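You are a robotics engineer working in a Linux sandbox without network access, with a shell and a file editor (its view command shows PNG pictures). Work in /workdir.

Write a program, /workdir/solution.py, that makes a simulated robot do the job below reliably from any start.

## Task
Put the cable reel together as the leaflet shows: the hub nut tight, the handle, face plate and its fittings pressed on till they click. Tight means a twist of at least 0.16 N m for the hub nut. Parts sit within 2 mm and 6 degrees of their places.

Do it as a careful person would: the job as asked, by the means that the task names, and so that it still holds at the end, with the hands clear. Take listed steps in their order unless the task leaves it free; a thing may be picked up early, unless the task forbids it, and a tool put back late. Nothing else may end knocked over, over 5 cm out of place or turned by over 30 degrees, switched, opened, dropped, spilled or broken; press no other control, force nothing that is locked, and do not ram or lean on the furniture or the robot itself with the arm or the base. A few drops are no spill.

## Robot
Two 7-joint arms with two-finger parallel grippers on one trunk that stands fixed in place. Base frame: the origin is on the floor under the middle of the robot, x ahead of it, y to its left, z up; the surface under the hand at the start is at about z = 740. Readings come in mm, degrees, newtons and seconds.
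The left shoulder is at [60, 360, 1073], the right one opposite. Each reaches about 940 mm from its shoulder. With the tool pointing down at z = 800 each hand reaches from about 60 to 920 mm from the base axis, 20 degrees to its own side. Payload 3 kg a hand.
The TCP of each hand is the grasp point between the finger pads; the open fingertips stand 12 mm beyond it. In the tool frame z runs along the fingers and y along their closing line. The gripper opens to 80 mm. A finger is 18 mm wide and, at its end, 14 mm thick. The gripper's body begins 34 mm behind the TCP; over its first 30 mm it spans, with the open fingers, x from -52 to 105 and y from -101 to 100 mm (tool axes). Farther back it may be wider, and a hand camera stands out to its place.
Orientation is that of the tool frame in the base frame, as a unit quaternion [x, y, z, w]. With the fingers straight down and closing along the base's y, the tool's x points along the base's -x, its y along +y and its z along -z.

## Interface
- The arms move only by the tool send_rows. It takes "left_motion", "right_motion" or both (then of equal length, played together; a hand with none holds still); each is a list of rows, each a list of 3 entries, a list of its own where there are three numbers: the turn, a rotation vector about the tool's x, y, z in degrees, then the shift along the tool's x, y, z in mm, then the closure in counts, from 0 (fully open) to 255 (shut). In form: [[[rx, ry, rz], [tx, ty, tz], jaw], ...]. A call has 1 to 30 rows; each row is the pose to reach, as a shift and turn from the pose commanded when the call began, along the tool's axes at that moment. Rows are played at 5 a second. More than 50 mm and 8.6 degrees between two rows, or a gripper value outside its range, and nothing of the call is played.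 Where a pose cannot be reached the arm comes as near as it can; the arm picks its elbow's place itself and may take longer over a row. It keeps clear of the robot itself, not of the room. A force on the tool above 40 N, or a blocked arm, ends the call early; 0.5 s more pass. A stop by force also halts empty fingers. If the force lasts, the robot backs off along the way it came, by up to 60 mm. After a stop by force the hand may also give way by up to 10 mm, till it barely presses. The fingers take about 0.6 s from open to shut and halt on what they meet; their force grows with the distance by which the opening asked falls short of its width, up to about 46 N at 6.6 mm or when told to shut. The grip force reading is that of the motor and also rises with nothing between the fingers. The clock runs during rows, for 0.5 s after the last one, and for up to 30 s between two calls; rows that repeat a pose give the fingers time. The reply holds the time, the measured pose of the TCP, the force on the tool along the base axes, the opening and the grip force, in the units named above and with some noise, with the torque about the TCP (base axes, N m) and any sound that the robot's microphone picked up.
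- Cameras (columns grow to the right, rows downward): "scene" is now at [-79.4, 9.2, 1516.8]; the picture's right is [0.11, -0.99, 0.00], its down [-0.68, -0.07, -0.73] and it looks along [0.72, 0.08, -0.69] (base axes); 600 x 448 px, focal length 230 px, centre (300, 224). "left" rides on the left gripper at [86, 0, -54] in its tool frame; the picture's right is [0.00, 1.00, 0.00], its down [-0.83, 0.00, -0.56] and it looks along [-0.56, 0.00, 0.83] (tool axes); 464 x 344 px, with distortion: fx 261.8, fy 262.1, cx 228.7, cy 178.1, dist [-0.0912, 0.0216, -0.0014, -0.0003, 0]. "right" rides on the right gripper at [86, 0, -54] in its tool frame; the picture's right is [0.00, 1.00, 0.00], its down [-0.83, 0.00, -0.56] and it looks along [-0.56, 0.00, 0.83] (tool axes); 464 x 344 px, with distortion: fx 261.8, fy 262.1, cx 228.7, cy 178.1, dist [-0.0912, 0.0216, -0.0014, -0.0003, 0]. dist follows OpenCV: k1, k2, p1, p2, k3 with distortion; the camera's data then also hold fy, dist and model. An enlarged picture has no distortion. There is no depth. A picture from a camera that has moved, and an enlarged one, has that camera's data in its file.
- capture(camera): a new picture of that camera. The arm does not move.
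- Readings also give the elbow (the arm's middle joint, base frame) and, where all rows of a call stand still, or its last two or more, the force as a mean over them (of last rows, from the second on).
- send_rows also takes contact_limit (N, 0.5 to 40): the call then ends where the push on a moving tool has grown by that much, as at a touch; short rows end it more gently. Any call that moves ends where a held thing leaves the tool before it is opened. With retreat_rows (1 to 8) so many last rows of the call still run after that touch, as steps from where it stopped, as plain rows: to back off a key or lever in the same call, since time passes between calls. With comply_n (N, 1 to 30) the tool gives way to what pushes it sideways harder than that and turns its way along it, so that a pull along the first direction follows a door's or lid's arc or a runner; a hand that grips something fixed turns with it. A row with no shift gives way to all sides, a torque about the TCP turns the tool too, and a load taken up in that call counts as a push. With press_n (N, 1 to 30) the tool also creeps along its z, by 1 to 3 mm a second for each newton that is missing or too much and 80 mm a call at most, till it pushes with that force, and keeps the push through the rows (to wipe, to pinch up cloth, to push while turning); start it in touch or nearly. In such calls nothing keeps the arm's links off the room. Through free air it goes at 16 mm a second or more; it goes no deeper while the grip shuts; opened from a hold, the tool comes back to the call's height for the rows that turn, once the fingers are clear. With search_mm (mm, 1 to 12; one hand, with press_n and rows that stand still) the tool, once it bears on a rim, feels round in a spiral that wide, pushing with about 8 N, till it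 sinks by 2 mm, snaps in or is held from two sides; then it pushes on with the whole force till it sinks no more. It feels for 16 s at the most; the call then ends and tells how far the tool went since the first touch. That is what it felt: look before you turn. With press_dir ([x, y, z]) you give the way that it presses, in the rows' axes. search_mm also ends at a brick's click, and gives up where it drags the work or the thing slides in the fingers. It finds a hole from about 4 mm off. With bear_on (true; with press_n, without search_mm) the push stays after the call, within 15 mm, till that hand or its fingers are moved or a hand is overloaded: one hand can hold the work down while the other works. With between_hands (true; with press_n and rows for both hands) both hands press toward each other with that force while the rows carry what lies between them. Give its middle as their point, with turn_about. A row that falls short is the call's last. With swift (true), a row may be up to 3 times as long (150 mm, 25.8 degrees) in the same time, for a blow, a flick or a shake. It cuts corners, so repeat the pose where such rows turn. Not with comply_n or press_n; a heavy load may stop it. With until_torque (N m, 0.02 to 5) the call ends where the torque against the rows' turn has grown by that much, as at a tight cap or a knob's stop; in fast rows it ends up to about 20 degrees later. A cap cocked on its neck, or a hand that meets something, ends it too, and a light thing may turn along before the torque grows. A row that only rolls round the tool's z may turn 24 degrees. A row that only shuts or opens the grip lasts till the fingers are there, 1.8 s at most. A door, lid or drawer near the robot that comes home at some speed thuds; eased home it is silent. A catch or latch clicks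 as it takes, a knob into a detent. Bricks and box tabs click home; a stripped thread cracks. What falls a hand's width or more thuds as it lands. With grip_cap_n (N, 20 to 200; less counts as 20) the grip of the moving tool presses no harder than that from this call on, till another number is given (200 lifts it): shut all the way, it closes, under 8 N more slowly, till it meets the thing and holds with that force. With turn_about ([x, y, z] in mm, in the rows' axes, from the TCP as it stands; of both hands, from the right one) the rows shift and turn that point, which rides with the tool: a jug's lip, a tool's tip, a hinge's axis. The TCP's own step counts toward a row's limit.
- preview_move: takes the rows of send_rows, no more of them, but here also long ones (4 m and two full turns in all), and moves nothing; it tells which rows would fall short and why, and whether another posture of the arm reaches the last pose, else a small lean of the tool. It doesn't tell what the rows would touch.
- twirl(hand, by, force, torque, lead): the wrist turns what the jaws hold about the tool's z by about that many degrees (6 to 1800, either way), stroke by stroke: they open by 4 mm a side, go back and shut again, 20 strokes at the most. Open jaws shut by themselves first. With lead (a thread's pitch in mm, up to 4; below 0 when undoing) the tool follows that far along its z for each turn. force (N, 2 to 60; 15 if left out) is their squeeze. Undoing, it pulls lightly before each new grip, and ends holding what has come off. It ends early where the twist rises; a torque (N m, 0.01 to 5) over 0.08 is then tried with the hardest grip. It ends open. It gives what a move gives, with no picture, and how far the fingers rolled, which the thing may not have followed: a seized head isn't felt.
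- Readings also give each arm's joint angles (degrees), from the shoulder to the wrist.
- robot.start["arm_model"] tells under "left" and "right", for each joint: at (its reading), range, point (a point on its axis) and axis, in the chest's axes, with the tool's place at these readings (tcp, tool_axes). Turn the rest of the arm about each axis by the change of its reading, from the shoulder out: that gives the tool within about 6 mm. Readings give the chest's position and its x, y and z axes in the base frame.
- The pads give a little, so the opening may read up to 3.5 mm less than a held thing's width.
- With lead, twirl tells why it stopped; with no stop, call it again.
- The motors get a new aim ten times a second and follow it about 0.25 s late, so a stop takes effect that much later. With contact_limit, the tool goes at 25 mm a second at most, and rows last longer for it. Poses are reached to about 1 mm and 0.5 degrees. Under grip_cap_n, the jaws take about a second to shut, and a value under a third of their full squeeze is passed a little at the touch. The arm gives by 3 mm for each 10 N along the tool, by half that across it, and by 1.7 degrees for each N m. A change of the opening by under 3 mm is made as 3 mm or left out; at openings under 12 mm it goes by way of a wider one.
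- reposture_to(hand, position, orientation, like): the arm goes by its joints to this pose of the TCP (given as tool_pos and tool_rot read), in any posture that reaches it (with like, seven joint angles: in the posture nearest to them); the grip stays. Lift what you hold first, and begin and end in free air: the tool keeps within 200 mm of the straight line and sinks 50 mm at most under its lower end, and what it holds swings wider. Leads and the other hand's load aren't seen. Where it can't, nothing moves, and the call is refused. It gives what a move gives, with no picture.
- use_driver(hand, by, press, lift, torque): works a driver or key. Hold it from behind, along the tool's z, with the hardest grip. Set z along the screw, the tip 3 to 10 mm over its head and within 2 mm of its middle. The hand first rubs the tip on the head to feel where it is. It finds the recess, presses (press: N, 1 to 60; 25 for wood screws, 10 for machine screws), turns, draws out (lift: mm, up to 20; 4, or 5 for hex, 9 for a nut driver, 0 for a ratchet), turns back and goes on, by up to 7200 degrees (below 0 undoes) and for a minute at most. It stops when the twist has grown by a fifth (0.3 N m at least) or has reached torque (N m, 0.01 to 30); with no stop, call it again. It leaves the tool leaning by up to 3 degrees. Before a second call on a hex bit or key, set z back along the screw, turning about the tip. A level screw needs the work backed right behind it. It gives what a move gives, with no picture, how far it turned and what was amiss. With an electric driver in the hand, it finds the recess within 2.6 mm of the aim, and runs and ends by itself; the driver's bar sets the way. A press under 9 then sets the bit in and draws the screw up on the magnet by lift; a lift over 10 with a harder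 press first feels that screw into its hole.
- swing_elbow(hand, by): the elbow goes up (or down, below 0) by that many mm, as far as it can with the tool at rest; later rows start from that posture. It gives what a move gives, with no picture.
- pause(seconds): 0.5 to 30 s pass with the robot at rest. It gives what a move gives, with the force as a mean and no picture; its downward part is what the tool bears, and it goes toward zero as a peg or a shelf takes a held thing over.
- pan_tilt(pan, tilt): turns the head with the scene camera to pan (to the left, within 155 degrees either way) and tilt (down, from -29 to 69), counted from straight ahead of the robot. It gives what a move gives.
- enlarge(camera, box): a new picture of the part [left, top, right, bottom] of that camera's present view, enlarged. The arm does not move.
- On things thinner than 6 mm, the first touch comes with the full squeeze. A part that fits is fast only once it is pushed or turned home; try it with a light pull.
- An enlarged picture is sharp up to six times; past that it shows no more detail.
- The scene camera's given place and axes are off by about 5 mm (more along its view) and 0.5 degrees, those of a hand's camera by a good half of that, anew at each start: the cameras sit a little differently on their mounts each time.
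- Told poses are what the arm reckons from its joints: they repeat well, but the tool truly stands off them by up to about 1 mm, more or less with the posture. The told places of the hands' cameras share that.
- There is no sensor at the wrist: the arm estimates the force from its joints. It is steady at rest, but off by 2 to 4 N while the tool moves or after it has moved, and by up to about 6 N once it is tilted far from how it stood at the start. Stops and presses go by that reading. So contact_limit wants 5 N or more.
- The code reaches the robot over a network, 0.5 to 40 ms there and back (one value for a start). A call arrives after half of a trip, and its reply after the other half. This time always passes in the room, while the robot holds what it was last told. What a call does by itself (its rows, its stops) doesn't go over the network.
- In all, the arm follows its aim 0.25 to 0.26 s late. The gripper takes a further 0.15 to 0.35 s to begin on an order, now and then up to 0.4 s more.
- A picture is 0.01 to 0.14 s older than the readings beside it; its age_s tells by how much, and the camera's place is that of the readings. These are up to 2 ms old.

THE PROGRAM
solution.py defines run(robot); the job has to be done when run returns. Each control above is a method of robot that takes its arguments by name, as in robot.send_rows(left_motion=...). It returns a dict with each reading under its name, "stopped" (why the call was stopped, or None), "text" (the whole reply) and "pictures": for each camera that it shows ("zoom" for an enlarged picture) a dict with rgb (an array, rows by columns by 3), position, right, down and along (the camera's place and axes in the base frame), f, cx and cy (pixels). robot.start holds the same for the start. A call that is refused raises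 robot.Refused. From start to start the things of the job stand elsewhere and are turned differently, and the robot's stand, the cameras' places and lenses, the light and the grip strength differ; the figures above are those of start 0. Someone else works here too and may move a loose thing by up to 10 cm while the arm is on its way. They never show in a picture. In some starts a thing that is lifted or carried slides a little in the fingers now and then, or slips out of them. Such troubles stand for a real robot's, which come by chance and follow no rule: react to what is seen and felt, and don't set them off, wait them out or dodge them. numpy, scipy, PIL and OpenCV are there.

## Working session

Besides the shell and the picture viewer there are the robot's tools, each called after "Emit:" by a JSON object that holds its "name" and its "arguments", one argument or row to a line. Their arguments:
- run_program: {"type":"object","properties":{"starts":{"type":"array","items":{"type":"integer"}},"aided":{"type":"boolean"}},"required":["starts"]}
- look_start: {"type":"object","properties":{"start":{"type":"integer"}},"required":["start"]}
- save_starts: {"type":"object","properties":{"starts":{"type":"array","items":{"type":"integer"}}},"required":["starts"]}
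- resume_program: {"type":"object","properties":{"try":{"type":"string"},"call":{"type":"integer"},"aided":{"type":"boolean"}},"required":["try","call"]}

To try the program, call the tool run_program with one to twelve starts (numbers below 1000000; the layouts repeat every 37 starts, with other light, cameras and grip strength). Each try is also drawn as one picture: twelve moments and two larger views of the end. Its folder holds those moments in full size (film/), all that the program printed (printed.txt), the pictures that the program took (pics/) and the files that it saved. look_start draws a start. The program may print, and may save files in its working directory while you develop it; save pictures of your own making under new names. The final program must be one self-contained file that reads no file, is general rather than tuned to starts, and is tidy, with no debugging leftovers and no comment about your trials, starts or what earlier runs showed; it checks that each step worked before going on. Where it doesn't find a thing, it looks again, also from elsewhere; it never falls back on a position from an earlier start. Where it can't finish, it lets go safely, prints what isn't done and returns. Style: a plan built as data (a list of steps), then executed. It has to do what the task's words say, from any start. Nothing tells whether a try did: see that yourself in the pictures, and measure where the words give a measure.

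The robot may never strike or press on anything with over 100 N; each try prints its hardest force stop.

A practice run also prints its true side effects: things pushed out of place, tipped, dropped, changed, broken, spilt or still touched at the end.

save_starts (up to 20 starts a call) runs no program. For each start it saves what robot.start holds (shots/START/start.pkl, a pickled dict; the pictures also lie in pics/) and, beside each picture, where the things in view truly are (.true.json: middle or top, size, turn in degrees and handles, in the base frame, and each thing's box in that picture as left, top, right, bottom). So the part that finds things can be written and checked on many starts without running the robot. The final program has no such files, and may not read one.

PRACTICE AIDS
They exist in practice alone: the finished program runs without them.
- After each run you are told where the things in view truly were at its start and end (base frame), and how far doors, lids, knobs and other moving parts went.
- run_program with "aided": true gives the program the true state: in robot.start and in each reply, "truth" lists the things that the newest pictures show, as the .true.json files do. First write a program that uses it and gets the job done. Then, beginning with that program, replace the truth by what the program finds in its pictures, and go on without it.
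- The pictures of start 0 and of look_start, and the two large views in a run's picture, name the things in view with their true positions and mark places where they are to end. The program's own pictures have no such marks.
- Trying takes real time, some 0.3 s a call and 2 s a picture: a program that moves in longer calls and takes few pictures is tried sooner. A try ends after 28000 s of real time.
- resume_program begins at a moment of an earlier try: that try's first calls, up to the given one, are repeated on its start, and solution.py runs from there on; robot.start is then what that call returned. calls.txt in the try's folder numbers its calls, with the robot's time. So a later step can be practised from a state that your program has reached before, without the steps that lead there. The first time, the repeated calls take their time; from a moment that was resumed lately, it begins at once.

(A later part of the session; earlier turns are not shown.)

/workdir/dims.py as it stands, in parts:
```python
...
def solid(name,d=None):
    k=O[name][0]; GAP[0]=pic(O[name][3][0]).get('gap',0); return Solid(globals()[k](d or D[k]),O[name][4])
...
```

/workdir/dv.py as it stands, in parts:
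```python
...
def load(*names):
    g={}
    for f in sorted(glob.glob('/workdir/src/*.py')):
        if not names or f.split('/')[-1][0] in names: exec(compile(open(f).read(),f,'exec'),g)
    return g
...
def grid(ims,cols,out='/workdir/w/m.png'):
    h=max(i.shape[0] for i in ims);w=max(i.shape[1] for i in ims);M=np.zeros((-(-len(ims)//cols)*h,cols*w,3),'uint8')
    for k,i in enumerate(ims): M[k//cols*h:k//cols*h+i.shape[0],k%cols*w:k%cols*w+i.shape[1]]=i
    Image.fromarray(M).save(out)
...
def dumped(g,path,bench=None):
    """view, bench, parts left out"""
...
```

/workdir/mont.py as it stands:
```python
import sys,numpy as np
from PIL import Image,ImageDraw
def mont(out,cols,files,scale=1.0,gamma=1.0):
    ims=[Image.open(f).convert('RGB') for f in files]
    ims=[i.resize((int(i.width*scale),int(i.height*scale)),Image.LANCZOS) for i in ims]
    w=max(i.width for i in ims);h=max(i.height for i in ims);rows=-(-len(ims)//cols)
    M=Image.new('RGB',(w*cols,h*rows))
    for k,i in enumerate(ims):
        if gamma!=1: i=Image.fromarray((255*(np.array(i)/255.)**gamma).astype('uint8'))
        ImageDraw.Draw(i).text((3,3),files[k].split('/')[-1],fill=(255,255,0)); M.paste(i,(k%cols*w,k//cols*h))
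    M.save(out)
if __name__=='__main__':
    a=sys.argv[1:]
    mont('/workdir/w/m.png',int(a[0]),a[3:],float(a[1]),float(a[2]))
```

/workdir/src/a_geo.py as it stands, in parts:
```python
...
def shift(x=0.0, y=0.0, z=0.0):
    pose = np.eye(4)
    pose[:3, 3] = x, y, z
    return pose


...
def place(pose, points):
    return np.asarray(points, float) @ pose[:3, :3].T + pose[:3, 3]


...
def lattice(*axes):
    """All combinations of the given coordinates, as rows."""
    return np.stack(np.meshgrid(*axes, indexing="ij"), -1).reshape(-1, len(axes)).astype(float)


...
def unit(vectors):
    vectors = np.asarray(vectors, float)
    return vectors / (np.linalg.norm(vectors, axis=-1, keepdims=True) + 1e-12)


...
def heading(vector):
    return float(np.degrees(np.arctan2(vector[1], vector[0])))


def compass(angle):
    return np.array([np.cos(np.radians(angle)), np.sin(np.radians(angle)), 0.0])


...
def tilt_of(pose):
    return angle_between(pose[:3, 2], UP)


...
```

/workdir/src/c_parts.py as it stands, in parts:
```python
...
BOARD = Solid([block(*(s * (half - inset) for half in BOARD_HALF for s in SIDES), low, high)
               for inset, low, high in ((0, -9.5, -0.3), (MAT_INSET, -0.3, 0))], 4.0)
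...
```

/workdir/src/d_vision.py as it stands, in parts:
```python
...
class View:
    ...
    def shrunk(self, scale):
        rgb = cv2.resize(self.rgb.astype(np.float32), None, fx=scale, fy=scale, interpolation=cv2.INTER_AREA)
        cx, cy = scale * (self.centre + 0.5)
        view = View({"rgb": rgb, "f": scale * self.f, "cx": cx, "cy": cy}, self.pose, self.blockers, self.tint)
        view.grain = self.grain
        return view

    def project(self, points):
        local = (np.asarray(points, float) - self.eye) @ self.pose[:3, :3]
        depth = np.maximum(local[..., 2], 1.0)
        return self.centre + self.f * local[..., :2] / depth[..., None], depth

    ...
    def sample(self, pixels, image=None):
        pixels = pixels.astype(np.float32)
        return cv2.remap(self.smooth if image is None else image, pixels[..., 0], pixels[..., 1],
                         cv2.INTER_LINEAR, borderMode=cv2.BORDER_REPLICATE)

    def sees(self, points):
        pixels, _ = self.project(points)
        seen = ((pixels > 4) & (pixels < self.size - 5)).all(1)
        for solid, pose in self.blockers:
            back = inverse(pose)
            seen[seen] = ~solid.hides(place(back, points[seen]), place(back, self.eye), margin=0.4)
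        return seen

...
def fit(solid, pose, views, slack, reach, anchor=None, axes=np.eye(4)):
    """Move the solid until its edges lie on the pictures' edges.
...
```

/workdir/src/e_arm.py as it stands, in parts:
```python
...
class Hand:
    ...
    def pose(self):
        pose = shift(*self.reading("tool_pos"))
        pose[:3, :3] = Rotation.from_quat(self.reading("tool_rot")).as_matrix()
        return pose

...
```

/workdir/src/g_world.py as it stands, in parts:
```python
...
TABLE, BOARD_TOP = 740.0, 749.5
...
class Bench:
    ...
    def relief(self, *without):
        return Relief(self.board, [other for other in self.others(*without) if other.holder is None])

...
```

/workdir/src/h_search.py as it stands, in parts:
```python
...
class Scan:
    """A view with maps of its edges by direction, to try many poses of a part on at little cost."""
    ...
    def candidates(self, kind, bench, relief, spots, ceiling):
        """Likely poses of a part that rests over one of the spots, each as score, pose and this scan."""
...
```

View /workdir/w/m.png

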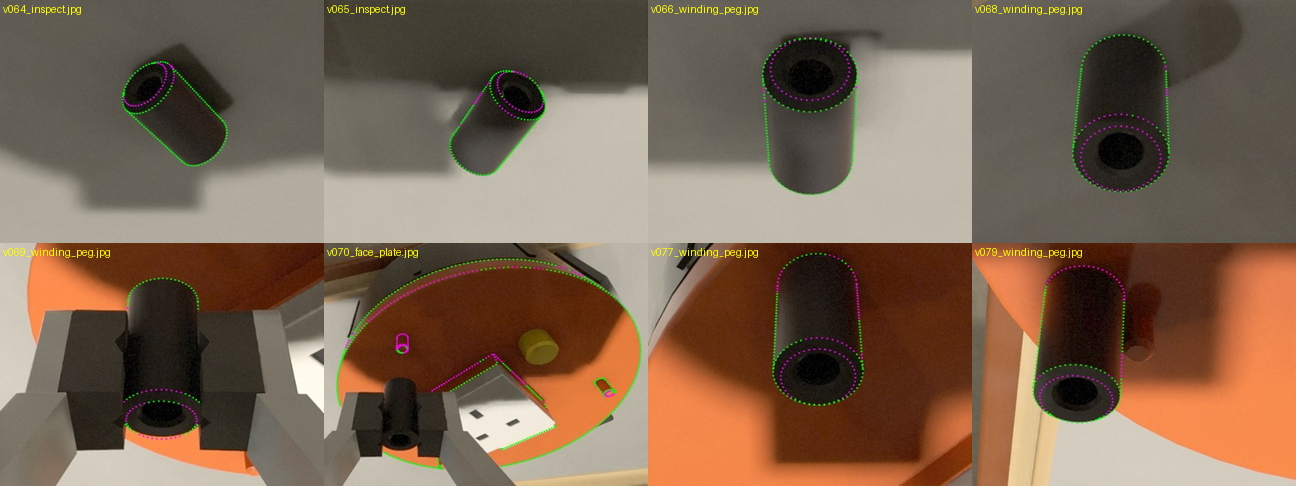

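```bash
cd /workdir && awk '$1>=653 && $1<=668' runs/023_start2/calls.log | cut -c1-250; grep -n "^66[1-3]" runs/023_start2/calls.txt | cut -c1-400
```

```text
653 1209.4 send_rows r    [649.9  60.2 767.9] F [-0.7 -0.7  2. ] Mz -0.11 gap 12.9 elbow [ 290.2 -169.  1204.1] q [42 52 -7 90  3 30 19] 3
654 1210.9 send_rows r    [650.   60.4 783.5] F [ 0.6 -1.6 -0.3] Mz -0.24 gap 12.9 elbow [ 286.  -171.  1213.9] q [42 50 -7 90  3 31 19] 5
655 1212.7 send_rows r    [649.7  60.1 848.9] F [-1.  -0.1 -1.4] Mz -0.17 gap 12.9 elbow [ 267.8 -180.9 1250.1] q [43 43 -8 93  4 36 18] 6
656 1214.8 send_rows r    [583.8 227.7 866.7] F [-0.3  0.  -0.5] Mz 0.04 gap 12.9 elbow [ 259.  -135.1 1202. ] q [48 52  0 72 -1 46  6] 8
657 1215.8 pause r    [583.8 227.7 866.7] F [-0.3  0.  -0.4] Mz 0.03 gap 12.9 elbow [ 259.  -135.1 1202. ] q [48 52  0 72 -1 46  6] 0
659 1216.9 pause r    [583.8 227.7 866.8] F [-0.3  0.  -0.4] Mz 0.03 gap 12.9 elbow [ 259.  -135.1 1202. ] q [48 52  0 72 -1 46  6] 0
661 1219.9 send_rows r    [585.6 227.5 856.2] F [-0.5 -0.7 16.7] Mz 0.07 gap 12.9 elbow [ 261. -134. 1196.] q [48 53  0 72 -1 44  6] 6
662 1221.4 send_rows r    [586.6 227.8 855.9] F [ 1.1 -3.1 33.8] Mz 0.12 gap 12.9 elbow [ 261. -134. 1196.] q [48 53  0 72 -1 44  6] 5
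663 1223.2 send_rows r    [582.2 226.4 858. ] F [-0.9 -0.7  0.2] Mz -0.01 gap 12.9 elbow [ 260.  -134.1 1197.9] q [49 53  0 72 -2 46  6] 6
664 1224.9 send_rows r    [586.6 227.4 880.8] F [-0.9 -0.2 -1.3] Mz -0.04 gap 12.9 elbow [ 258.  -137.9 1208.1] q [48 51  0 72 -1 47  6] 6
665 1227.7 send_rows r    [700.6 -88.4 849.3] F [-1.9  1.9  0.5] Mz 0.11 gap 12.9 elbow [ 306.8 -276.8 1269.9] q [ 17  38   6 100   4  34 -41] 11
666 1229.6 send_rows r    [700.5 -88.2 788.6] F [0.9 1.3 1.9] Mz 0.19 gap 12.9 elbow [ 329.  -271.8 1236. ] q [ 16  45   7  98   4  29 -42] 7
667 1230.6 pause r    [700.5 -88.2 788.4] F [0.9 1.2 2. ] Mz 0.17 gap 12.9 elbow [ 329.  -271.8 1236. ] q [ 16  46   7  98   4  29 -42] 0
661:661 1219.9 s send_rows
662:662 1221.4 s send_rows
663:663 1223.2 s send_rows
```

```bash
cd /workdir && cat src/d_vision.py
```

```text
# ---------------------------------------------------------------- fitting solids to pictures

def contrast(change):
    """The size of a change of colour, in which light counts for more than hue."""
    red, green, blue = np.moveaxis(change, -1, 0)
    return np.sqrt((red + green + blue) ** 2 / 18 + (red ** 2 + green ** 2 + blue ** 2) / 6)


class View:
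    """An undistorted picture, its camera's pose and the known things that stand in its way."""

    def __init__(self, picture, pose, blockers=(), tint=1.0):
        self.rgb, self.pose, self.blockers, self.tint = picture["rgb"], pose, list(blockers), tint
        self.f, self.centre = picture["f"], np.array([picture["cx"], picture["cy"]]) - 0.5
        self.size = np.array(self.rgb.shape[1::-1])
        self.smooth = cv2.GaussianBlur(self.rgb.astype(np.float32), (0, 0), 0.9)
        grey = self.smooth.mean(2)
        self.grain = float(np.percentile(abs(grey[:, 2:] - grey[:, :-2])[::3, ::3], 40)) + 0.05

    @property
    def eye(self):
        return self.pose[:3, 3]

    def shrunk(self, scale):
        rgb = cv2.resize(self.rgb.astype(np.float32), None, fx=scale, fy=scale, interpolation=cv2.INTER_AREA)
        cx, cy = scale * (self.centre + 0.5)
        view = View({"rgb": rgb, "f": scale * self.f, "cx": cx, "cy": cy}, self.pose, self.blockers, self.tint)
        view.grain = self.grain
        return view

    def project(self, points):
        local = (np.asarray(points, float) - self.eye) @ self.pose[:3, :3]
        depth = np.maximum(local[..., 2], 1.0)
        return self.centre + self.f * local[..., :2] / depth[..., None], depth

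    def ray(self, pixels):
        flat = (np.asarray(pixels, float) - self.centre) / self.f
        return np.concatenate([flat, np.ones(flat.shape[:-1] + (1,))], -1) @ self.pose[:3, :3].T

    def on_level(self, pixels, z):
        rays = self.ray(pixels)
        return self.eye + rays * ((z - self.eye[2]) / np.minimum(rays[..., 2:], -1e-3))

    def sample(self, pixels, image=None):
        pixels = pixels.astype(np.float32)
        return cv2.remap(self.smooth if image is None else image, pixels[..., 0], pixels[..., 1],
                         cv2.INTER_LINEAR, borderMode=cv2.BORDER_REPLICATE)

    def sees(self, points):
        pixels, _ = self.project(points)
        seen = ((pixels > 4) & (pixels < self.size - 5)).all(1)
        for solid, pose in self.blockers:
            back = inverse(pose)
            seen[seen] = ~solid.hides(place(back, points[seen]), place(back, self.eye), margin=0.4)
        return seen

    def outline(self, solid, pose):
        """The solid's visible edge points in its own frame, their pixels and the normals there."""
        eye = place(inverse(pose), self.eye)
        edges = solid.outline(eye)
        edges = edges[self.sees(place(pose, edges[:, :3]))]
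        edges = edges[~solid.hides(edges[:, :3], eye)]
        pixels, depth = self.project(place(pose, edges[:, :3]))
        tangents = self.project(place(pose, edges[:, :3] + 0.1 * edges[:, 3:]))[0] - pixels
        long = np.linalg.norm(tangents, axis=1) > 0.02 * self.f / depth
        return edges[long, :3], pixels[long], unit(tangents[long]) @ np.array([[0.0, 1], [-1, 0]])

    def edges_near(self, pixels, normals, reach):
        """Offsets along the normals, and strengths from 0 to 1, of the picture's edges within reach."""
        steps = np.arange(-reach - 4, reach + 5)
        tangents = normals @ np.array([[0.0, -1], [1, 0]])
        grid = pixels[:, None] + steps[:, None] * normals[:, None]
        colour = np.mean([self.sample(grid + k * tangents[:, None]) for k in (-3, -1.5, 0, 1.5, 3)], 0)
        slope = contrast(colour[:, 2:] - colour[:, :-2])
        before, here, after = slope[:, 2:-4], slope[:, 3:-3], slope[:, 4:-2]
        strength = self.sharpness(slope[:, :-6], before, here, after, slope[:, 6:], colour[:, 4:-4].mean(2))
        offsets = steps[4:-4] + 0.5 * (before - after) / np.minimum(before - 2 * here + after, -1e-6)
        return np.clip(offsets, -reach - 1, reach + 1), strength

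    def sharpness(self, far_before, before, here, after, far_after, light):
        """From 0 to 1, how clearly the contrast peaks here, given its values one and three pixels to each side."""
        clear = np.maximum(here - 0.8 * np.minimum(far_before, far_after), 0) / (2.5 * self.grain + 0.008 * light)
        return np.where((here >= before) & (here > after), np.maximum(clear ** 2 - 0.5, 0) / (clear ** 2 + 2.5), 0)

    def painted(self, paint):
        """The pixels whose colour lies in the given ranges."""
        haze = 16 * (paint[1][0] == 0)      # keeps the grain of dark places from counting as colour
        hsv = cv2.cvtColor(((self.smooth / self.tint + haze) / (255 + haze)).astype(np.float32), cv2.COLOR_RGB2HSV)
        hsv[..., 0] = (hsv[..., 0] + 20) % 360 - 20
        return cv2.inRange(hsv, *np.array(paint, float).T) > 0


@dataclass
class Fit:
    pose: np.ndarray
    score: float = 0.0      # share of the expected edge points that lie on an edge of the picture
    points: int = 0

    @property
    def evidence(self):
        """How many more points lie on edges than would by chance."""
        return self.points * (self.score - 0.25)


def fit(solid, pose, views, slack, reach, anchor=None, axes=np.eye(4)):
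    """Move the solid until its edges lie on the pictures' edges.

    slack: how far it may lie from the anchor (shifts along the axes, turns about them); reach: first search width.
    """
    anchor = pose if anchor is None else anchor
    spring = np.kron(np.eye(2), axes[:3, :3]) / np.asarray(slack, float)
    stiffness = spring @ spring.T
    scales = [view.f / view.project(place(pose, solid.middle))[1] for view in views]
    result = Fit(pose)
    for share in (1.0, 0.45, 0.2, 0.0):
        found = []
        for view, scale in zip(views, scales):
            points, pixels, normals = view.outline(solid, pose)
            if len(points):
                width = max(share * reach * scale, 2.0)
                offsets, strength = view.edges_near(pixels, normals, int(width) + 1)
                found.append((view, points, normals, (pixels * normals).sum(1)[:, None] + offsets, strength, width))
        if not found:
            return result
        for narrowing in (0.6, 0.5, 0.4, 0.33, 0.27):
            pivot, hits = place(pose, solid.middle), []
            away = np.r_[pivot - place(anchor, solid.middle), turn_between(anchor, pose)]
            matrix, pull = stiffness, -stiffness @ away
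            for view, points, normals, lines, strength, width in found:
                world = place(pose, points)
                pixels, depth = view.project(world)
                gaps, spread = lines - (pixels * normals).sum(1)[:, None], max(narrowing * width, 0.9)
                liking = strength * np.exp(-0.5 * (gaps / spread) ** 2)
                total = liking.sum(1)
                gap, weight = (liking * gaps).sum(1) / (total + 1e-9), total / (total + 0.15) * 0.3 / spread ** 2
                outward = ((pixels - view.centre) * normals).sum(1, keepdims=True)
                by_shift = np.c_[view.f * normals, -outward] / depth[:, None] @ view.pose[:3, :3].T
                rows = np.c_[by_shift, np.radians(np.cross(world - pivot, by_shift))]
                matrix, pull = matrix + rows.T * weight @ rows, pull + rows.T @ (weight * gap)
                tolerance = np.maximum(1.2, 0.22 * view.f / depth)[:, None]
                hits.append((strength * np.exp(-0.5 * (gaps / tolerance) ** 2)).max(1))
            pose = nudged(pose, 1.3 * np.linalg.solve(matrix, pull), pivot)
        hits = np.concatenate(hits)
        result = Fit(pose, float(hits.mean()), len(hits))
    return result
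```

```bash
cd /workdir && grep -n -A40 -m1 "STEP fit the hub nut" runs/023_start6/printed.txt | cut -c1-200; grep -n "hub nut" runs/023_start6/printed.txt | head -3 | cut -c1-200; ls shots/6; python - <<'E'
import json,glob
for f in glob.glob('shots/6/pics/*true.json')[:1]:
    d=json.load(open(f)); print(json.dumps(d)[:2500])
E
```

```text
74:[186 t280] STEP fit the hub nut cpu 56
75-[194 t291]   search hub nut 0.24 [ 460.6 -155.5  754. ] tilt 10 head 62 yaw 3 ['v030', 'v031']
76-[194 t291]   inspected hub nut False [ 460.2 -156.7  756.3] [ 460.2 -156.7  756.3] tilt 3
77-[203 t300]   search hub nut 0.00 [0.  0.  7.1] tilt 0 head 0 yaw 0 []
78-[211 t305]   search hub nut 0.00 [0.  0.  7.1] tilt 0 head 0 yaw 0 []
79-[221 t312]   search hub nut 0.26 [ 458.4 -168.5  757.1] tilt 90 head 70 yaw 48 []
80-[230 t320]   search hub nut 0.00 [0.  0.  7.1] tilt 0 head 0 yaw 0 []
81-[239 t328]   search hub nut 0.27 [ 464.8 -140.1  765.4] tilt 96 head 16 yaw 121 []
82-[248 t336]   search hub nut 0.00 [0.  0.  7.1] tilt 0 head 0 yaw 0 []
83-[257 t341]   search hub nut 0.32 [ 460.  -170.6  755.6] tilt 101 head -92 yaw -160 []
84-[257 t341]   search hub nut 0.32 [ 460.  -170.6  755.6] tilt 101 head -92 yaw -160 []
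85-[264 t358]   search hub nut 0.26 [ 468.8 -165.3  756.7] tilt 46 head 175 yaw 8 ['v041', 'v042']
86-[264 t358]   inspected hub nut False [ 460.  -170.6  755.6] [ 460.  -170.6  755.6] tilt 101
87-[264 t358]   search hub nut 0.27 [ 464.8 -140.1  765.4] tilt 96 head 16 yaw 121 []
88-[264 t358]   search hub nut 0.22 [ 470.3 -158.8  764.1] tilt 81 head 174 yaw -161 []
89-[264 t358]   search hub nut 0.27 [ 464.8 -140.1  765.4] tilt 96 head 16 yaw 121 []
90-[264 t358]   search hub nut 0.22 [ 470.3 -158.8  764.1] tilt 81 head 174 yaw -161 []
91-[264 t358]   search hub nut 0.27 [ 464.8 -140.1  765.4] tilt 96 head 16 yaw 121 []
92-fit the hub nut: the hub nut isn't to be seen
93-[271 t395]   see reel shell  0.64/942 [-0.1 -0.1 -0.5] [-0.   0.  -0.1] v053
94-[279 t400]   search hub nut 0.51 [ 460.3 -157.1  752.3] tilt 8 head -162 yaw 14 []
95-[285 t411]   search hub nut 0.23 [ 460.5 -156.5  752.6] tilt 16 head -87 yaw 1 ['v055', 'v056']
96-[285 t411]   inspected hub nut False [ 460.3 -157.1  752.3] [ 460.3 -157.1  752.3] tilt 8
97-[296 t425]   search hub nut 0.00 [0.  0.  7.1] tilt 0 head 0 yaw 0 []
98-[305 t432]   search hub nut 0.27 [ 459.4 -168.6  756.9] tilt 90 head 71 yaw -21 []
99-[314 t439]   search hub nut 0.00 [0.  0.  7.1] tilt 0 head 0 yaw 0 []
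100-[323 t447]   search hub nut 0.23 [ 467.7 -152.1  764.7] tilt 95 head 166 yaw -96 []
101-[332 t454]   search hub nut 0.00 [0.  0.  7.1] tilt 0 head 0 yaw 0 []
102-[341 t460]   search hub nut 0.34 [ 461.2 -171.1  757.6] tilt 102 head -92 yaw -164 []
103-[341 t460]   search hub nut 0.34 [ 461.2 -171.1  757.6] tilt 102 head -92 yaw -164 []
104-[348 t475]   search hub nut 0.27 [ 466.4 -162.2  753.9] tilt 46 head 175 yaw -8 ['v065', 'v066']
105-[348 t475]   inspected hub nut False [ 461.2 -171.1  757.6] [ 461.2 -171.1  757.6] tilt 102
106-[348 t475]   search hub nut 0.23 [ 466.6 -151.7  765.5] tilt 92 head 161 yaw -105 []
107-[348 t475]   search hub nut 0.23 [ 467.6 -152.6  765. ] tilt 95 head 166 yaw -97 []
108-[348 t475]   search hub nut 0.23 [ 466.6 -151.7  765.5] tilt 92 head 161 yaw -105 []
109-[348 t475]   search hub nut 0.23 [ 467.6 -152.6  765. ] tilt 95 head 166 yaw -97 []
110-[348 t475]   search hub nut 0.23 [ 466.6 -151.7  765.5] tilt 92 head 161 yaw -105 []
111-fit the hub nut: the hub nut isn't to be seen
112-[355 t510]   see reel shell  0.64/950 [ 0.2  0.1 -0.1] [ 0.1 -0.  -0. ] v077
113-[363 t515]   search hub nut 0.51 [ 460.3 -157.1  754.3] tilt 8 head -160 yaw 14 []
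114-[369 t526]   search hub nut 0.44 [ 462.6 -157.4  753.3] tilt 40 head 179 yaw 17 ['v079', 'v080']
9:[31 t33]   search hub nut 0.50 [ 460.2 -156.7  756.3] tilt 3 head -150 yaw 12 []
74:[186 t280] STEP fit the hub nut cpu 56
75:[194 t291]   search hub nut 0.24 [ 460.6 -155.5  754. ] tilt 10 head 62 yaw 3 ['v030', 'v031']
pics
start.pkl
{"time_s": 0.0, "things": [{"name": "reel shell", "centre": [709.0, 124.0, 775.0], "size": [188.0, 207.0, 53.0], "yaw": -150.0, "tilt": 0, "foot_top_z": [749.0, 802.0], "box": [271, 172, 328, 215]}, {"name": "lead guide", "centre": [474.0, 234.0, 770.0], "size": [17.0, 38.0, 43.0], "yaw": -165.0, "tilt": 0, "foot_top_z": [749.0, 792.0], "box": [251, 232, 264, 245]}, {"name": "nylon washer", "centre": [479.0, 359.0, 753.0], "size": [36.0, 36.0, 8.0], "yaw": 8.0, "tilt": 0, "foot_top_z": [749.0, 757.0], "box": [218, 232, 229, 241]}, {"name": "nylon washer", "centre": [467.0, 112.0, 752.0], "size": [36.0, 36.0, 8.0], "yaw": 144.0, "tilt": 29, "foot_top_z": [736.0, 768.0], "box": [288, 242, 299, 253]}, {"name": "winding drum", "centre": [729.0, 400.0, 768.0], "size": [156.0, 156.0, 38.0], "yaw": -27.0, "tilt": 0, "foot_top_z": [749.0, 786.0], "box": [214, 172, 253, 202]}, {"name": "carrying handle", "centre": [549.0, 454.0, 758.0], "size": [106.0, 50.0, 18.0], "yaw": 127.0, "tilt": 0, "foot_top_z": [749.0, 767.0], "box": [187, 207, 221, 229]}, {"name": "hub nut", "centre": [463.0, -157.0, 753.0], "size": [32.0, 30.0, 15.0], "yaw": -176.0, "tilt": 40, "foot_top_z": [736.0, 769.0], "box": [370, 253, 381, 263]}, {"name": "face plate", "centre": [710.0, -180.0, 762.0], "size": [188.0, 188.0, 27.0], "yaw": -90.0, "tilt": 0, "foot_top_z": [749.0, 776.0], "box": [354, 187, 405, 223]}, {"name": "socket module", "centre": [485.0, -92.0, 761.0], "size":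 [59.0, 59.0, 25.0], "yaw": -172.0, "tilt": 0, "foot_top_z": [749.0, 774.0], "box": [346, 239, 366, 257]}, {"name": "reset cap", "centre": [621.0, -61.0, 754.0], "size": [16.0, 16.0, 11.0], "yaw": 135.0, "tilt": 0, "foot_top_z": [749.0, 760.0]}, {"name": "pilot lens", "centre": [549.0, -204.0, 754.0], "size": [16.0, 16.0, 11.0], "yaw": -136.0, "tilt": 0, "foot_top_z": [749.0, 760.0]}, {"name": "winding peg", "centre": [639.0, -320.0, 756.0], "size": [14.0, 14.0, 24.0], "yaw": 107.0, "tilt": 90, "foot_top_z": [749.0, 763.0], "box": [416, 220, 424, 226]}, {"name": "winding peg", "centre": [517.0, -275.0, 756.0], "size": [14.0, 14.0, 24.0], "yaw": 126.0, "tilt": 90, "foot_top_z": [749.0, 763.0], "box": [407, 245, 415, 252]}, {"name": "lifeboat", "centre": [625.0, -480.0, 746.0], "size": [36.0, 13.0, 13.0], "yaw": -90.0, "tilt": 0, "foot_top_z": [740.0, 753.0], "box": [460, 230, 472, 235]}, {"name": "grey work board", "centre": [650.0, 70.0, 744.0], "size": [800.0, 360.0, 9.0], "yaw": -90.0, "tilt": 0, "foot_top_z": [740.0, 7
```

```bash
cd /workdir && sed -n 114,135p runs/023_start6/printed.txt | cut -c1-200; cd runs/023_start6; python ../../mont.py 4 0.7 1 v030* v031* v079* v080*; cd /workdir; python - <<'E'
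import json,glob
for s in range(20):
    fs=glob.glob(f'shots/{s}/pics/*true.json'); seen={}
    for f in fs:
        for t in json.load(open(f))['things']:
            seen[(t['name'],tuple(t['centre']))]=t
    b=[t for t in seen.values() if 'board' in t['name']][0]
    print(s,'board',b['centre'][:2],b['yaw'],[ (t['name'].split()[-1],t['tilt'],[int(c) for c in t['centre']]) for t in seen.values() if (t['tilt'] not in (0,) and not(t['name']=='winding peg' and t['tilt']==90 and t['centre'][2]>754) or t['foot_top_z'][0]<747) and t['name'] in ('reel shell','lead guide','nylon washer','winding drum','carrying handle','hub nut','face plate','socket module','reset cap','pilot lens','winding peg')])
E
```

```text
[369 t526]   search hub nut 0.44 [ 462.6 -157.4  753.3] tilt 40 head 179 yaw 17 ['v079', 'v080']
[369 t526]   inspected hub nut True [ 460.3 -157.1  754.3] [ 462.6 -157.4  753.3] tilt 40
fit the hub nut: there is no way to take the hub nut to its place
[376 t544]   see reel shell  0.64/942 [-0.  -0.2 -0.2] [-0. -0.  0.] v081
[383 t556]   search hub nut 0.24 [ 467.2 -159.2  754.3] tilt 45 head 175 yaw 16 ['v082', 'v083']
[383 t556]   inspected hub nut True [ 462.6 -157.4  753.3] [ 462.4 -157.   752.8] tilt 40
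fit the hub nut: there is no way to take the hub nut to its place
[390 t575]   see reel shell  0.65/940 [0.2 0.6 0.1] [ 0.1 -0.   0.1] v084
[397 t586]   search hub nut 0.24 [ 460.5 -156.3  752.7] tilt 16 head -84 yaw 3 ['v085', 'v086']
[397 t586]   inspected hub nut True [ 462.4 -157.   752.8] [ 462.4 -156.9  752.8] tilt 40
fit the hub nut: there is no way to take the hub nut to its place
[404 t605]   see reel shell  0.64/958 [-0.  -0.4  0.1] [-0.  -0.  -0.1] v087
[411 t617]   search hub nut 0.24 [ 470.3 -163.3  757.9] tilt 45 head 176 yaw 22 ['v088', 'v089']
[411 t617]   inspected hub nut True [ 462.4 -156.9  752.8] [ 462.5 -157.2  752.8] tilt 40
fit the hub nut: there is no way to take the hub nut to its place
[411 t617] STEP take the hands away cpu 147
Not done: fit the hub nut; tighten the hub nut; bring the shell within reach; fit the face plate; fit the socket module; fit the reset cap; fit the pilot lens; fit the winding peg; fit the winding peg
0 board [748.0, 170.0] -90.0 [('peg', 180, [555, -120, 752])]
1 board [600.0, 70.0] -90.0 [('nut', 44, [413, -8, 753]), ('peg', 90, [411, -101, 747])]
2 board [750.0, 120.0] -90.0 [('washer', 29, [567, 417, 752])]
3 board [600.0, 70.0] -90.0 [('washer', 30, [417, 109, 752])]
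4 board [700.0, 70.0] -90.0 [('peg', 90, [572, -364, 747])]
5 board [650.0, 170.0] -90.0 [('nut', 44, [463, 113, 753])]
6 board [650.0, 70.0] -90.0 [('washer', 29, [467, 112, 752]), ('nut', 40, [463, -157, 753])]
7 board [700.0, 70.0] -90.0 [('peg', 90, [513, -195, 747])]
8 board [606.0, 7.0] -91.0 []
9 board [600.0, -30.0] -90.0 [('peg', 90, [408, -177, 747]), ('peg', 90, [465, -456, 747])]
10 board [750.0, 170.0] -90.0 [('peg', 127, [564, -89, 753])]
11 board [550.0, 20.0] -90.0 [('nut', 44, [364, -6, 753])]
12 board [550.0, 120.0] -90.0 [('washer', 28, [366, 493, 752]), ('peg', 90, [478, -298, 747]), ('peg', 90, [396, -303, 747])]
13 board [650.0, 120.0] -90.0 [('nut', 44, [463, 46, 753]), ('peg', 62, [460, -90, 751]), ('peg', 90, [504, -306, 747])]
14 board [700.0, 170.0] -90.0 [('peg', 90, [610, -254, 747]), ('peg', 90, [575, -252, 747])]
15 board [700.0, -30.0] -90.0 [('peg', 91, [574, -456, 747])]
16 board [700.0, 120.0] -90.0 [('lens', 0, [621, -302, 745]), ('peg', 90, [552, -301, 747])]
17 board [700.0, -30.0] -90.0 [('peg', 90, [604, -443, 747])]
18 board [651.0, 71.0] -90.0 [('washer', 29, [467, 126, 752]), ('handle', 12, [530, 467, 759]), ('peg', 90, [511, -361, 747])]
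19 board [750.0, 70.0] -90.0 [('peg', 65, [558, -260, 751]), ('peg', 90, [671, -338, 747])]
```

View /workdir/w/m.png

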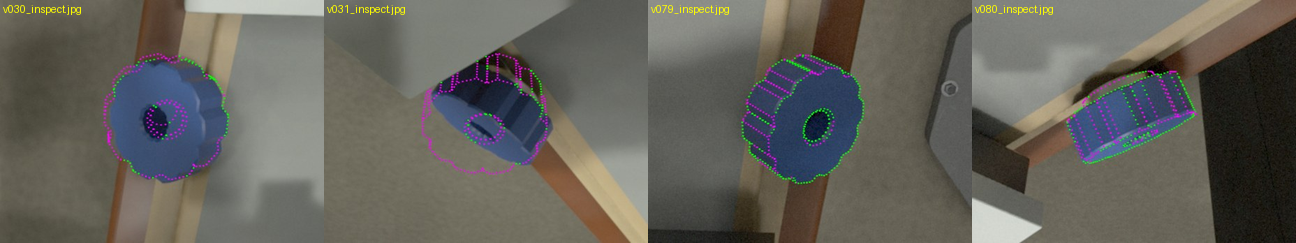

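```bash
cd /workdir && cat dv.py; cat build.py; ls runs/023_start6/*.pkl | tr '\n' ' ' | sed 's#runs/023_start6/##g' | cut -c1-900; cat src/b_shapes.py | sed -n 95,167p
```

```text
"""dev helpers: load the sources, load saved pictures, draw overlays"""
import glob,json,sys,numpy as np,cv2
from PIL import Image
def load(*names):
    g={}
    for f in sorted(glob.glob('/workdir/src/*.py')):
        if not names or f.split('/')[-1][0] in names: exec(compile(open(f).read(),f,'exec'),g)
    return g
def pic(path):
    d=json.load(open(path+'.json')); d={k:(np.array(v) if isinstance(v,list) else v) for k,v in d.items()}
    d['rgb']=np.array(Image.open(path+'.png').convert('RGB')); return d
def back(d,u,v,z):
    r=d['along']+d['right']*(u-d['cx'])/d['f']+d['down']*(v-d['cy'])/d['f']
    return d['position']+r*(z-d['position'][2])/r[2]
def ortho(d,c,z,half,yaw=0,n=700,gamma=0.6,grid=10):
    a=np.radians(yaw); s=np.linspace(-half,half,n); X,Y=np.meshgrid(s,-s)
    P=np.stack([c[0]+X*np.cos(a)-Y*np.sin(a),c[1]+X*np.sin(a)+Y*np.cos(a),X*0+z],-1)-d['position']
    zz=P@d['along']; u=d['cx']+d['f']*(P@d['right'])/zz; v=d['cy']+d['f']*(P@d['down'])/zz
    im=cv2.remap(d['rgb'],u.astype('f4'),v.astype('f4'),cv2.INTER_CUBIC); im=(255*(im/255.)**gamma).astype('uint8')
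    for g in np.arange(-(half//grid)*grid,half,grid):
        k=int(round((g+half)/(2*half)*(n-1)))
        im[k,::4]=(0,255,0); im[::4,k]=(0,255,0); cv2.putText(im,str(int(g)),(k,10),0,0.35,(255,255,0)); cv2.putText(im,str(int(-g)),(0,k),0,0.35,(255,255,0))
    return im
def grid(ims,cols,out='/workdir/w/m.png'):
    h=max(i.shape[0] for i in ims);w=max(i.shape[1] for i in ims);M=np.zeros((-(-len(ims)//cols)*h,cols*w,3),'uint8')
    for k,i in enumerate(ims): M[k//cols*h:k//cols*h+i.shape[0],k%cols*w:k%cols*w+i.shape[1]]=i
    Image.fromarray(M).save(out)
def campose(d):
    P=np.eye(4); M=np.c_[d['right'],d['down'],d['along']]; U,_,Vt=np.linalg.svd(M); P[:3,:3]=U@Vt; P[:3,3]=d['position']; return P
def draw(view,items,gamma=0.55,scale=1.0):
    im=(255*(view.rgb/255.)**gamma).astype('uint8')
    if scale!=1: im=cv2.resize(im,None,fx=scale,fy=scale,interpolation=cv2.INTER_CUBIC)
    for solid,pose in items:
        pts,px,n=view.outline(solid,pose)
        if not len(px): continue
        o,s=view.edges_near(px,n,3); hit=(s*np.exp(-0.5*(o/1.2)**2)).max(1)
        for p,h in zip(px,hit):
            q=((p+0.5)*scale-0.5)*16
            cv2.circle(im,(int(q[0]),int(q[1])),10,(0,255,0) if h>0.4 else (255,0,255),-1,cv2.LINE_AA,4)
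    return im
def dumped(g,path,bench=None):
    """view, bench, parts left out"""
    import pickle
    d=pickle.load(open(path,'rb')); d['rgb']=cv2.imdecode(d['png'],1)
    K={k.name:k for k in g['KINDS']}; b=g['Bench'](); b.board=d['board']; out=[]
    for name,pose,host,held,without in d['parts']:
        b.parts.append(g['Part'](K[name],pose))
        if without: out.append(b.parts[-1])
    v=g['View'](d,d['pose'],[(g['fingers'](round(d['gap'])),d['tool'])]+(b.blockers(*out) if 'view' in path else []),d['tint'])
    return v,b,out,d
"""build.py [extra files...]: concatenate src (letters in env SRC) and extras into solution.py"""
import glob,sys,os
L=os.environ.get('SRC')
s=''.join(open(f).read() for f in sorted(glob.glob('/workdir/src/*.py')) if not L or os.path.basename(f)[0] in L)
for f in sys.argv[1:]: s+='\n\n'+open(f).read()
compile(s,'solution.py','exec'); open('/workdir/solution.py','w').write(s); print(len(s.splitlines()),'lines')
d0017_pano.pkl d0031_pano.pkl d0034_view.pkl d0039_view.pkl d0042_view.pkl d0045_view.pkl d0054_view.pkl d0056_view.pkl d0067_view.pkl d0079_view.pkl d0082_view.pkl d0085_view.pkl d0094_view.pkl d0096_view.pkl d0103_view.pkl d0107_view.pkl d0116_view.pkl d0118_view.pkl d0126_view.pkl d0130_view.pkl d0141_view.pkl d0143_view.pkl d0153_view.pkl d0157_view.pkl d0160_view.pkl d0164_view.pkl d0172_view.pkl d0174_view.pkl d0186_view.pkl d0191_view.pkl d0194_view.pkl d0203_pano.pkl d0211_pano.pkl d0221_pano.pkl d0230_pano.pkl d0239_pano.pkl d0248_pano.pkl d0257_pano.pkl d0261_view.pkl d0264_view.pkl d0271_view.pkl d0279_pano.pkl d0282_view.pkl d0285_view.pkl d0296_pano.pkl d0305_pano.pkl d0314_pano.pkl d0323_pano.pkl d0332_pano.pkl d0341_pano.pkl d0345_view.pkl d0348_view.pkl d0355_view.pkl d0363_pano.pkl d0366_view.pkl d0369_view.pkl d0376_view.pkl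 d0380_view.pkl d0383_view.pkl d0390_view.pkl 


def square(x, y, side, z0, z1, cut=False):
    return block(x - side / 2, x + side / 2, y - side / 2, y + side / 2, z0, z1, cut)


def tube(inner, outer, z0, z1, centre=(0, 0), cut=False):
    return Lathe([(inner, z0), (outer, z0), (outer, z1), (inner, z1)], centre, cut)


def stud(radius, z0, z1, bevel, centre=(0, 0)):
    return Lathe([(0, z0), (radius, z0), (radius, z1 - bevel), (radius - bevel, z1), (0, z1)], centre)


class Solid:
    """Pieces added or cut away in turn, with points along the creases that a camera can see."""

    def __init__(self, pieces, step):
        self.pieces, self.step = pieces, step
        edges = np.vstack([piece.edges(step) for piece in pieces])
        across = unit(np.cross(edges[:, 3:], (0.31, 0.53, 0.79)))
        other = np.cross(edges[:, 3:], across)
        filled = np.mean([self.depth(edges[:, :3] + 0.2 * (np.cos(a) * across + np.sin(a) * other)) > 0
                          for a in np.linspace(0.01, 6.29, 32, endpoint=False)], 0)
        self.creases = edges[(abs(filled - 0.5) > 0.05) & (abs(filled - 0.5) < 0.45)]
        self.low, self.high = self.creases[:, :3].min(0), self.creases[:, :3].max(0)
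        self.middle = (self.low + self.high) / 2
        self.radius = np.linalg.norm(self.creases[:, :3] - self.middle, axis=1).max()

    def depth(self, points):
        """About how far inside the points lie; below zero outside."""
        depth = np.full(len(points), -1e3)
        for piece in self.pieces:
            depth = np.minimum(depth, -piece.depth(points)) if piece.cut else np.maximum(depth, piece.depth(points))
        return depth

    def skin(self):
        """Points all over the surface, in no order."""
        step = 1.25 * self.step
        points = lattice(*(np.arange(a - 0.3 * step, b + step, step) for a, b in zip(self.low, self.high)))
        points = points[abs(self.depth(points)) < 0.55 * step]
        outward = unit(np.stack([self.depth(points - d) - self.depth(points + d) for d in 0.05 * np.eye(3)], 1))
        points = points + self.depth(points)[:, None] * outward
        real = (self.depth(points - 0.2 * outward) > 0.1) & (self.depth(points + 0.2 * outward) < -0.1)
        return np.random.default_rng(0).permutation(np.vstack([points[real], self.creases[:, :3]]))

    def core(self):
        """A few points well inside, which show the solid's colour from any side."""
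        points = np.random.default_rng(0).uniform(self.low, self.high, (3000, 3))
        depth = self.depth(points)
        return points[depth > min(0.45 * depth.max(), 2.5)][:20]

    def outline(self, eye):
        contours = np.vstack([piece.contours(eye, self.step) for piece in self.pieces])
        return np.vstack([self.creases, contours[abs(self.depth(contours[:, :3])) < 0.05]])

    def hides(self, points, eye, margin=-0.03):
        """Which points have some of this solid between them and the eye."""
        rays = unit(eye - points) + 1e-9
        a, b = (self.low - 1 - points) / rays, (self.high + 1 - points) / rays
        enter, leave = np.maximum(np.minimum(a, b).max(1), 0.5), np.maximum(a, b).min(1)
        leave = np.minimum(leave, np.linalg.norm(eye - points, axis=1))
        hidden, live = np.zeros(len(points), bool), np.flatnonzero(enter < leave)
        for _ in range(60):
            if not len(live):
                break
            gap = -self.depth(points[live] + enter[live, None] * rays[live]) - margin
            hidden[live[gap < 0]] = True
            enter[live] += np.maximum(gap, 0.5)
            live = live[(gap >= 0) & (enter[live] < leave[live])]
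        return hidden
```

```bash
cd /workdir && cat > t1.py <<'E'
from dv import *
g=load(); globals().update(g); np.set_printoptions(suppress=True,precision=2,linewidth=200)
for a,b in (('0191','0194'),('0282','0285'),('0366','0369'),('0380','0383')):
    v1,bench,out,d=dumped(g,f'runs/023_start6/d{a}_view.pkl'); v2=dumped(g,f'runs/023_start6/d{b}_view.pkl')[0]
    part=out[0]; kind=part.kind; views=[v1,v2]
    print('board',bench.board[:3,3],heading(bench.board[:3,0]))
    edges=[v.shrunk(.5) for v in views]
    for v in edges: v.blockers=v.blockers+[(kind.solid,part.pose)]
    r=fit(BOARD,bench.board,edges,(1,1,.01,.01,.01,.02),2.5); print(' ->',r.pose[:3,3],r.score); bench.board=r.pose
    spots = part.middle + lattice(np.arange(-12, 13, 2), np.arange(-12, 13, 2), [0])
    scans=[Scan(v,135+kind.solid.radius) for v in views]
    for sc in scans:
        c=sc.candidates(kind,bench,bench.relief(part),spots,BOARD_TOP+95); c.sort(key=lambda x:-x[0])
        print([(round(x[0],2),place(x[1],kind.solid.middle).round(1).tolist(),round(tilt_of(x[1]))) for x in c[:4]])
        print('   ',[(round(x[0],2),place(x[1],kind.solid.middle).round(1).tolist(),round(tilt_of(x[1]))) for x in c if 20<tilt_of(x[1])<60][:4])
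E
python t1.py
```

```text
board [650.68  69.99 749.49] -0.05583283204164357
 -> [651.06  69.99 749.49] 0.656107277689909
[(np.float64(0.47), [460.2, -152.7, 753.6], 0), (np.float64(0.43), [462.2, -156.7, 755.6], 48), (np.float64(0.39), [462.2, -156.7, 756.7], 55), (np.float64(0.39), [462.2, -148.7, 758.4], 90)]
    [(np.float64(0.43), [462.2, -156.7, 755.6], 48), (np.float64(0.39), [462.2, -156.7, 756.7], 55), (np.float64(0.28), [466.2, -156.7, 752.6], 43), (np.float64(0.27), [466.2, -154.7, 753.3], 27)]
[(np.float64(0.36), [460.2, -164.7, 753.6], 0), (np.float64(0.29), [466.2, -160.7, 752.6], 43), (np.float64(0.26), [462.2, -164.7, 756.7], 105), (np.float64(0.25), [466.2, -160.7, 753.3], 27)]
    [(np.float64(0.29), [466.2, -160.7, 752.6], 43), (np.float64(0.25), [466.2, -160.7, 753.3], 27)]
board [651.15  69.99 749.49] -0.050638742557475115
 -> [651.1   70.   749.49] 0.4994893468156807
[(np.float64(0.39), [460.3, -159.1, 753.6], 0), (np.float64(0.32), [466.3, -159.1, 753.3], 27), (np.float64(0.32), [456.3, -159.1, 755.6], 90), (np.float64(0.31), [464.3, -155.1, 762.1], 90)]
    [(np.float64(0.32), [466.3, -159.1, 753.3], 27), (np.float64(0.26), [462.3, -157.1, 755.6], 48), (np.float64(0.22), [462.3, -153.1, 756.7], 55), (np.float64(0.21), [468.3, -161.1, 754.5], 43)]
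[(np.float64(0.42), [466.3, -161.1, 753.3], 27), (np.float64(0.41), [466.3, -161.1, 752.6], 43), (np.float64(0.35), [464.3, -161.1, 753.6], 0), (np.float64(0.32), [472.3, -165.1, 765.1], 90)]
    [(np.float64(0.42), [466.3, -161.1, 753.3], 27), (np.float64(0.41), [466.3, -161.1, 752.6], 43), (np.float64(0.25), [462.3, -157.1, 755.6], 48), (np.float64(0.21), [462.3, -155.1, 756.7], 55)]
board [651.02  70.   749.49] -0.051838097778842435
 -> [651.11  70.   749.49] 0.5141009281063031
[(np.float64(0.4), [460.3, -159.1, 753.6], 0), (np.float64(0.33), [460.3, -167.1, 758.0], 85), (np.float64(0.32), [466.3, -159.1, 753.3], 27), (np.float64(0.31), [460.3, -165.1, 754.7], 80)]
    [(np.float64(0.32), [466.3, -159.1, 753.3], 27), (np.float64(0.28), [462.3, -157.1, 755.6], 48), (np.float64(0.24), [460.3, -159.1, 754.9], 47), (np.float64(0.24), [462.3, -157.1, 756.7], 55)]
[(np.float64(0.49), [466.3, -159.1, 752.6], 43), (np.float64(0.37), [466.3, -157.1, 753.3], 27), (np.float64(0.33), [458.3, -157.1, 753.6], 0), (np.float64(0.33), [466.3, -161.1, 758.4], 90)]
    [(np.float64(0.49), [466.3, -159.1, 752.6], 43), (np.float64(0.37), [466.3, -157.1, 753.3], 27), (np.float64(0.27), [462.3, -157.1, 755.6], 48), (np.float64(0.25), [460.3, -159.1, 754.9], 47)]
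board [651.11  70.   749.49] -0.051608208256444806
 -> [651.09  70.   749.49] 0.5195615227246092
[(np.float64(0.41), [460.6, -157.4, 753.6], 0), (np.float64(0.33), [468.6, -161.4, 764.8], 90), (np.float64(0.32), [462.6, -159.4, 758.7], 125), (np.float64(0.32), [460.6, -165.4, 758.0], 85)]
    [(np.float64(0.3), [466.6, -159.4, 753.7], 27), (np.float64(0.25), [460.6, -157.4, 754.9], 47), (np.float64(0.24), [462.6, -153.4, 756.7], 55), (np.float64(0.24), [460.6, -155.4, 755.8], 51)]
[(np.float64(0.39), [466.6, -159.4, 752.6], 43), (np.float64(0.37), [464.6, -161.4, 753.6], 0), (np.float64(0.36), [466.6, -157.4, 753.7], 27), (np.float64(0.34), [466.6, -161.4, 758.4], 90)]
    [(np.float64(0.39), [466.6, -159.4, 752.6], 43), (np.float64(0.36), [466.6, -157.4, 753.7], 27), (np.float64(0.23), [460.6, -155.4, 755.8], 51), (np.float64(0.22), [460.6, -157.4, 754.9], 47)]
```

```bash
cd /workdir && cat > t2.py <<'E'
from dv import *
import pickle
g=load(); globals().update(g); np.set_printoptions(suppress=True,precision=2,linewidth=200)
rows=[]
for f in sorted(glob.glob('runs/02[0-9]_start*/d*_view.pkl')):
    d=pickle.load(open(f,'rb'))
    w=[p for p in d['parts'] if p[4]]
    if not w or w[0][0] not in ('winding peg','reset cap','pilot lens'): continue
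    v,bench,out,d=dumped(g,f); part=out[0]; kind=part.kind
    r=max((fit(kind.solid,shift(*(k*compass(a)))@part.pose,[v],(3,3,1.5,3,3,6),3) for k,a in ((0,0),(4,0),(4,90),(4,180),(4,270))),key=lambda r:r.score)
    if r.score<0.5: continue
    for z,s in ((0,-1),(kind.solid.high[2],1)):
        c=place(r.pose,(0,0,z)); cos=s*r.pose[:3,2]@unit(v.eye-c)
        if cos<0.15: continue
        def lum(rad):
            pts=place(r.pose,[(*(q*compass(a))[:2],z) for q in rad for a in range(0,360,20)])
            ok=v.sees(pts); 
            return np.median(v.sample(v.project(pts[ok])[0][None])[0].mean(1)) if ok.mean()>.5 else np.nan
        a,b=lum((0.8,1.6,2.4)),lum((4.5,5.2))
        px=v.project(c)[0].astype(int); R=int(11*v.f/v.project(c)[1])
        crop=cv2.resize(cv2.getRectSubPix(np.clip(v.rgb,0,255).astype('uint8'),(2*R,2*R),tuple(map(float,px))),(64,64),interpolation=cv2.INTER_AREA)
        rows.append((kind.name,f,s,cos,a,b,crop,w[0][3]))
pickle.dump(rows,open('w/ends.pkl','wb')); print(len(rows))
E
python t2.py; cat > t3.py <<'E'
from dv import *
import pickle
rows=[r for r in pickle.load(open('w/ends.pkl','rb')) if np.isfinite(r[4]+r[5])]
rows.sort(key=lambda r:(r[0]!='winding peg',np.log((r[5]+2)/(r[4]+2))))
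ims=[]
for n,f,s,cos,a,b,crop,held in rows:
    im=np.zeros((84,64,3),'uint8'); im[:64]=(255*(crop/255.)**.5).astype('uint8')
    cv2.putText(im,f'{np.log((b+2)/(a+2)):.2f} {"+" if s>0 else "-"}',(0,72),0,.32,(255,255,0)); cv2.putText(im,f'{a:.0f}/{b:.0f} c{cos*10:.0f}',(0,82),0,.32,(255,255,255)); ims.append(im)
grid(ims,22)
E
python t3.py
```

```text
96
```

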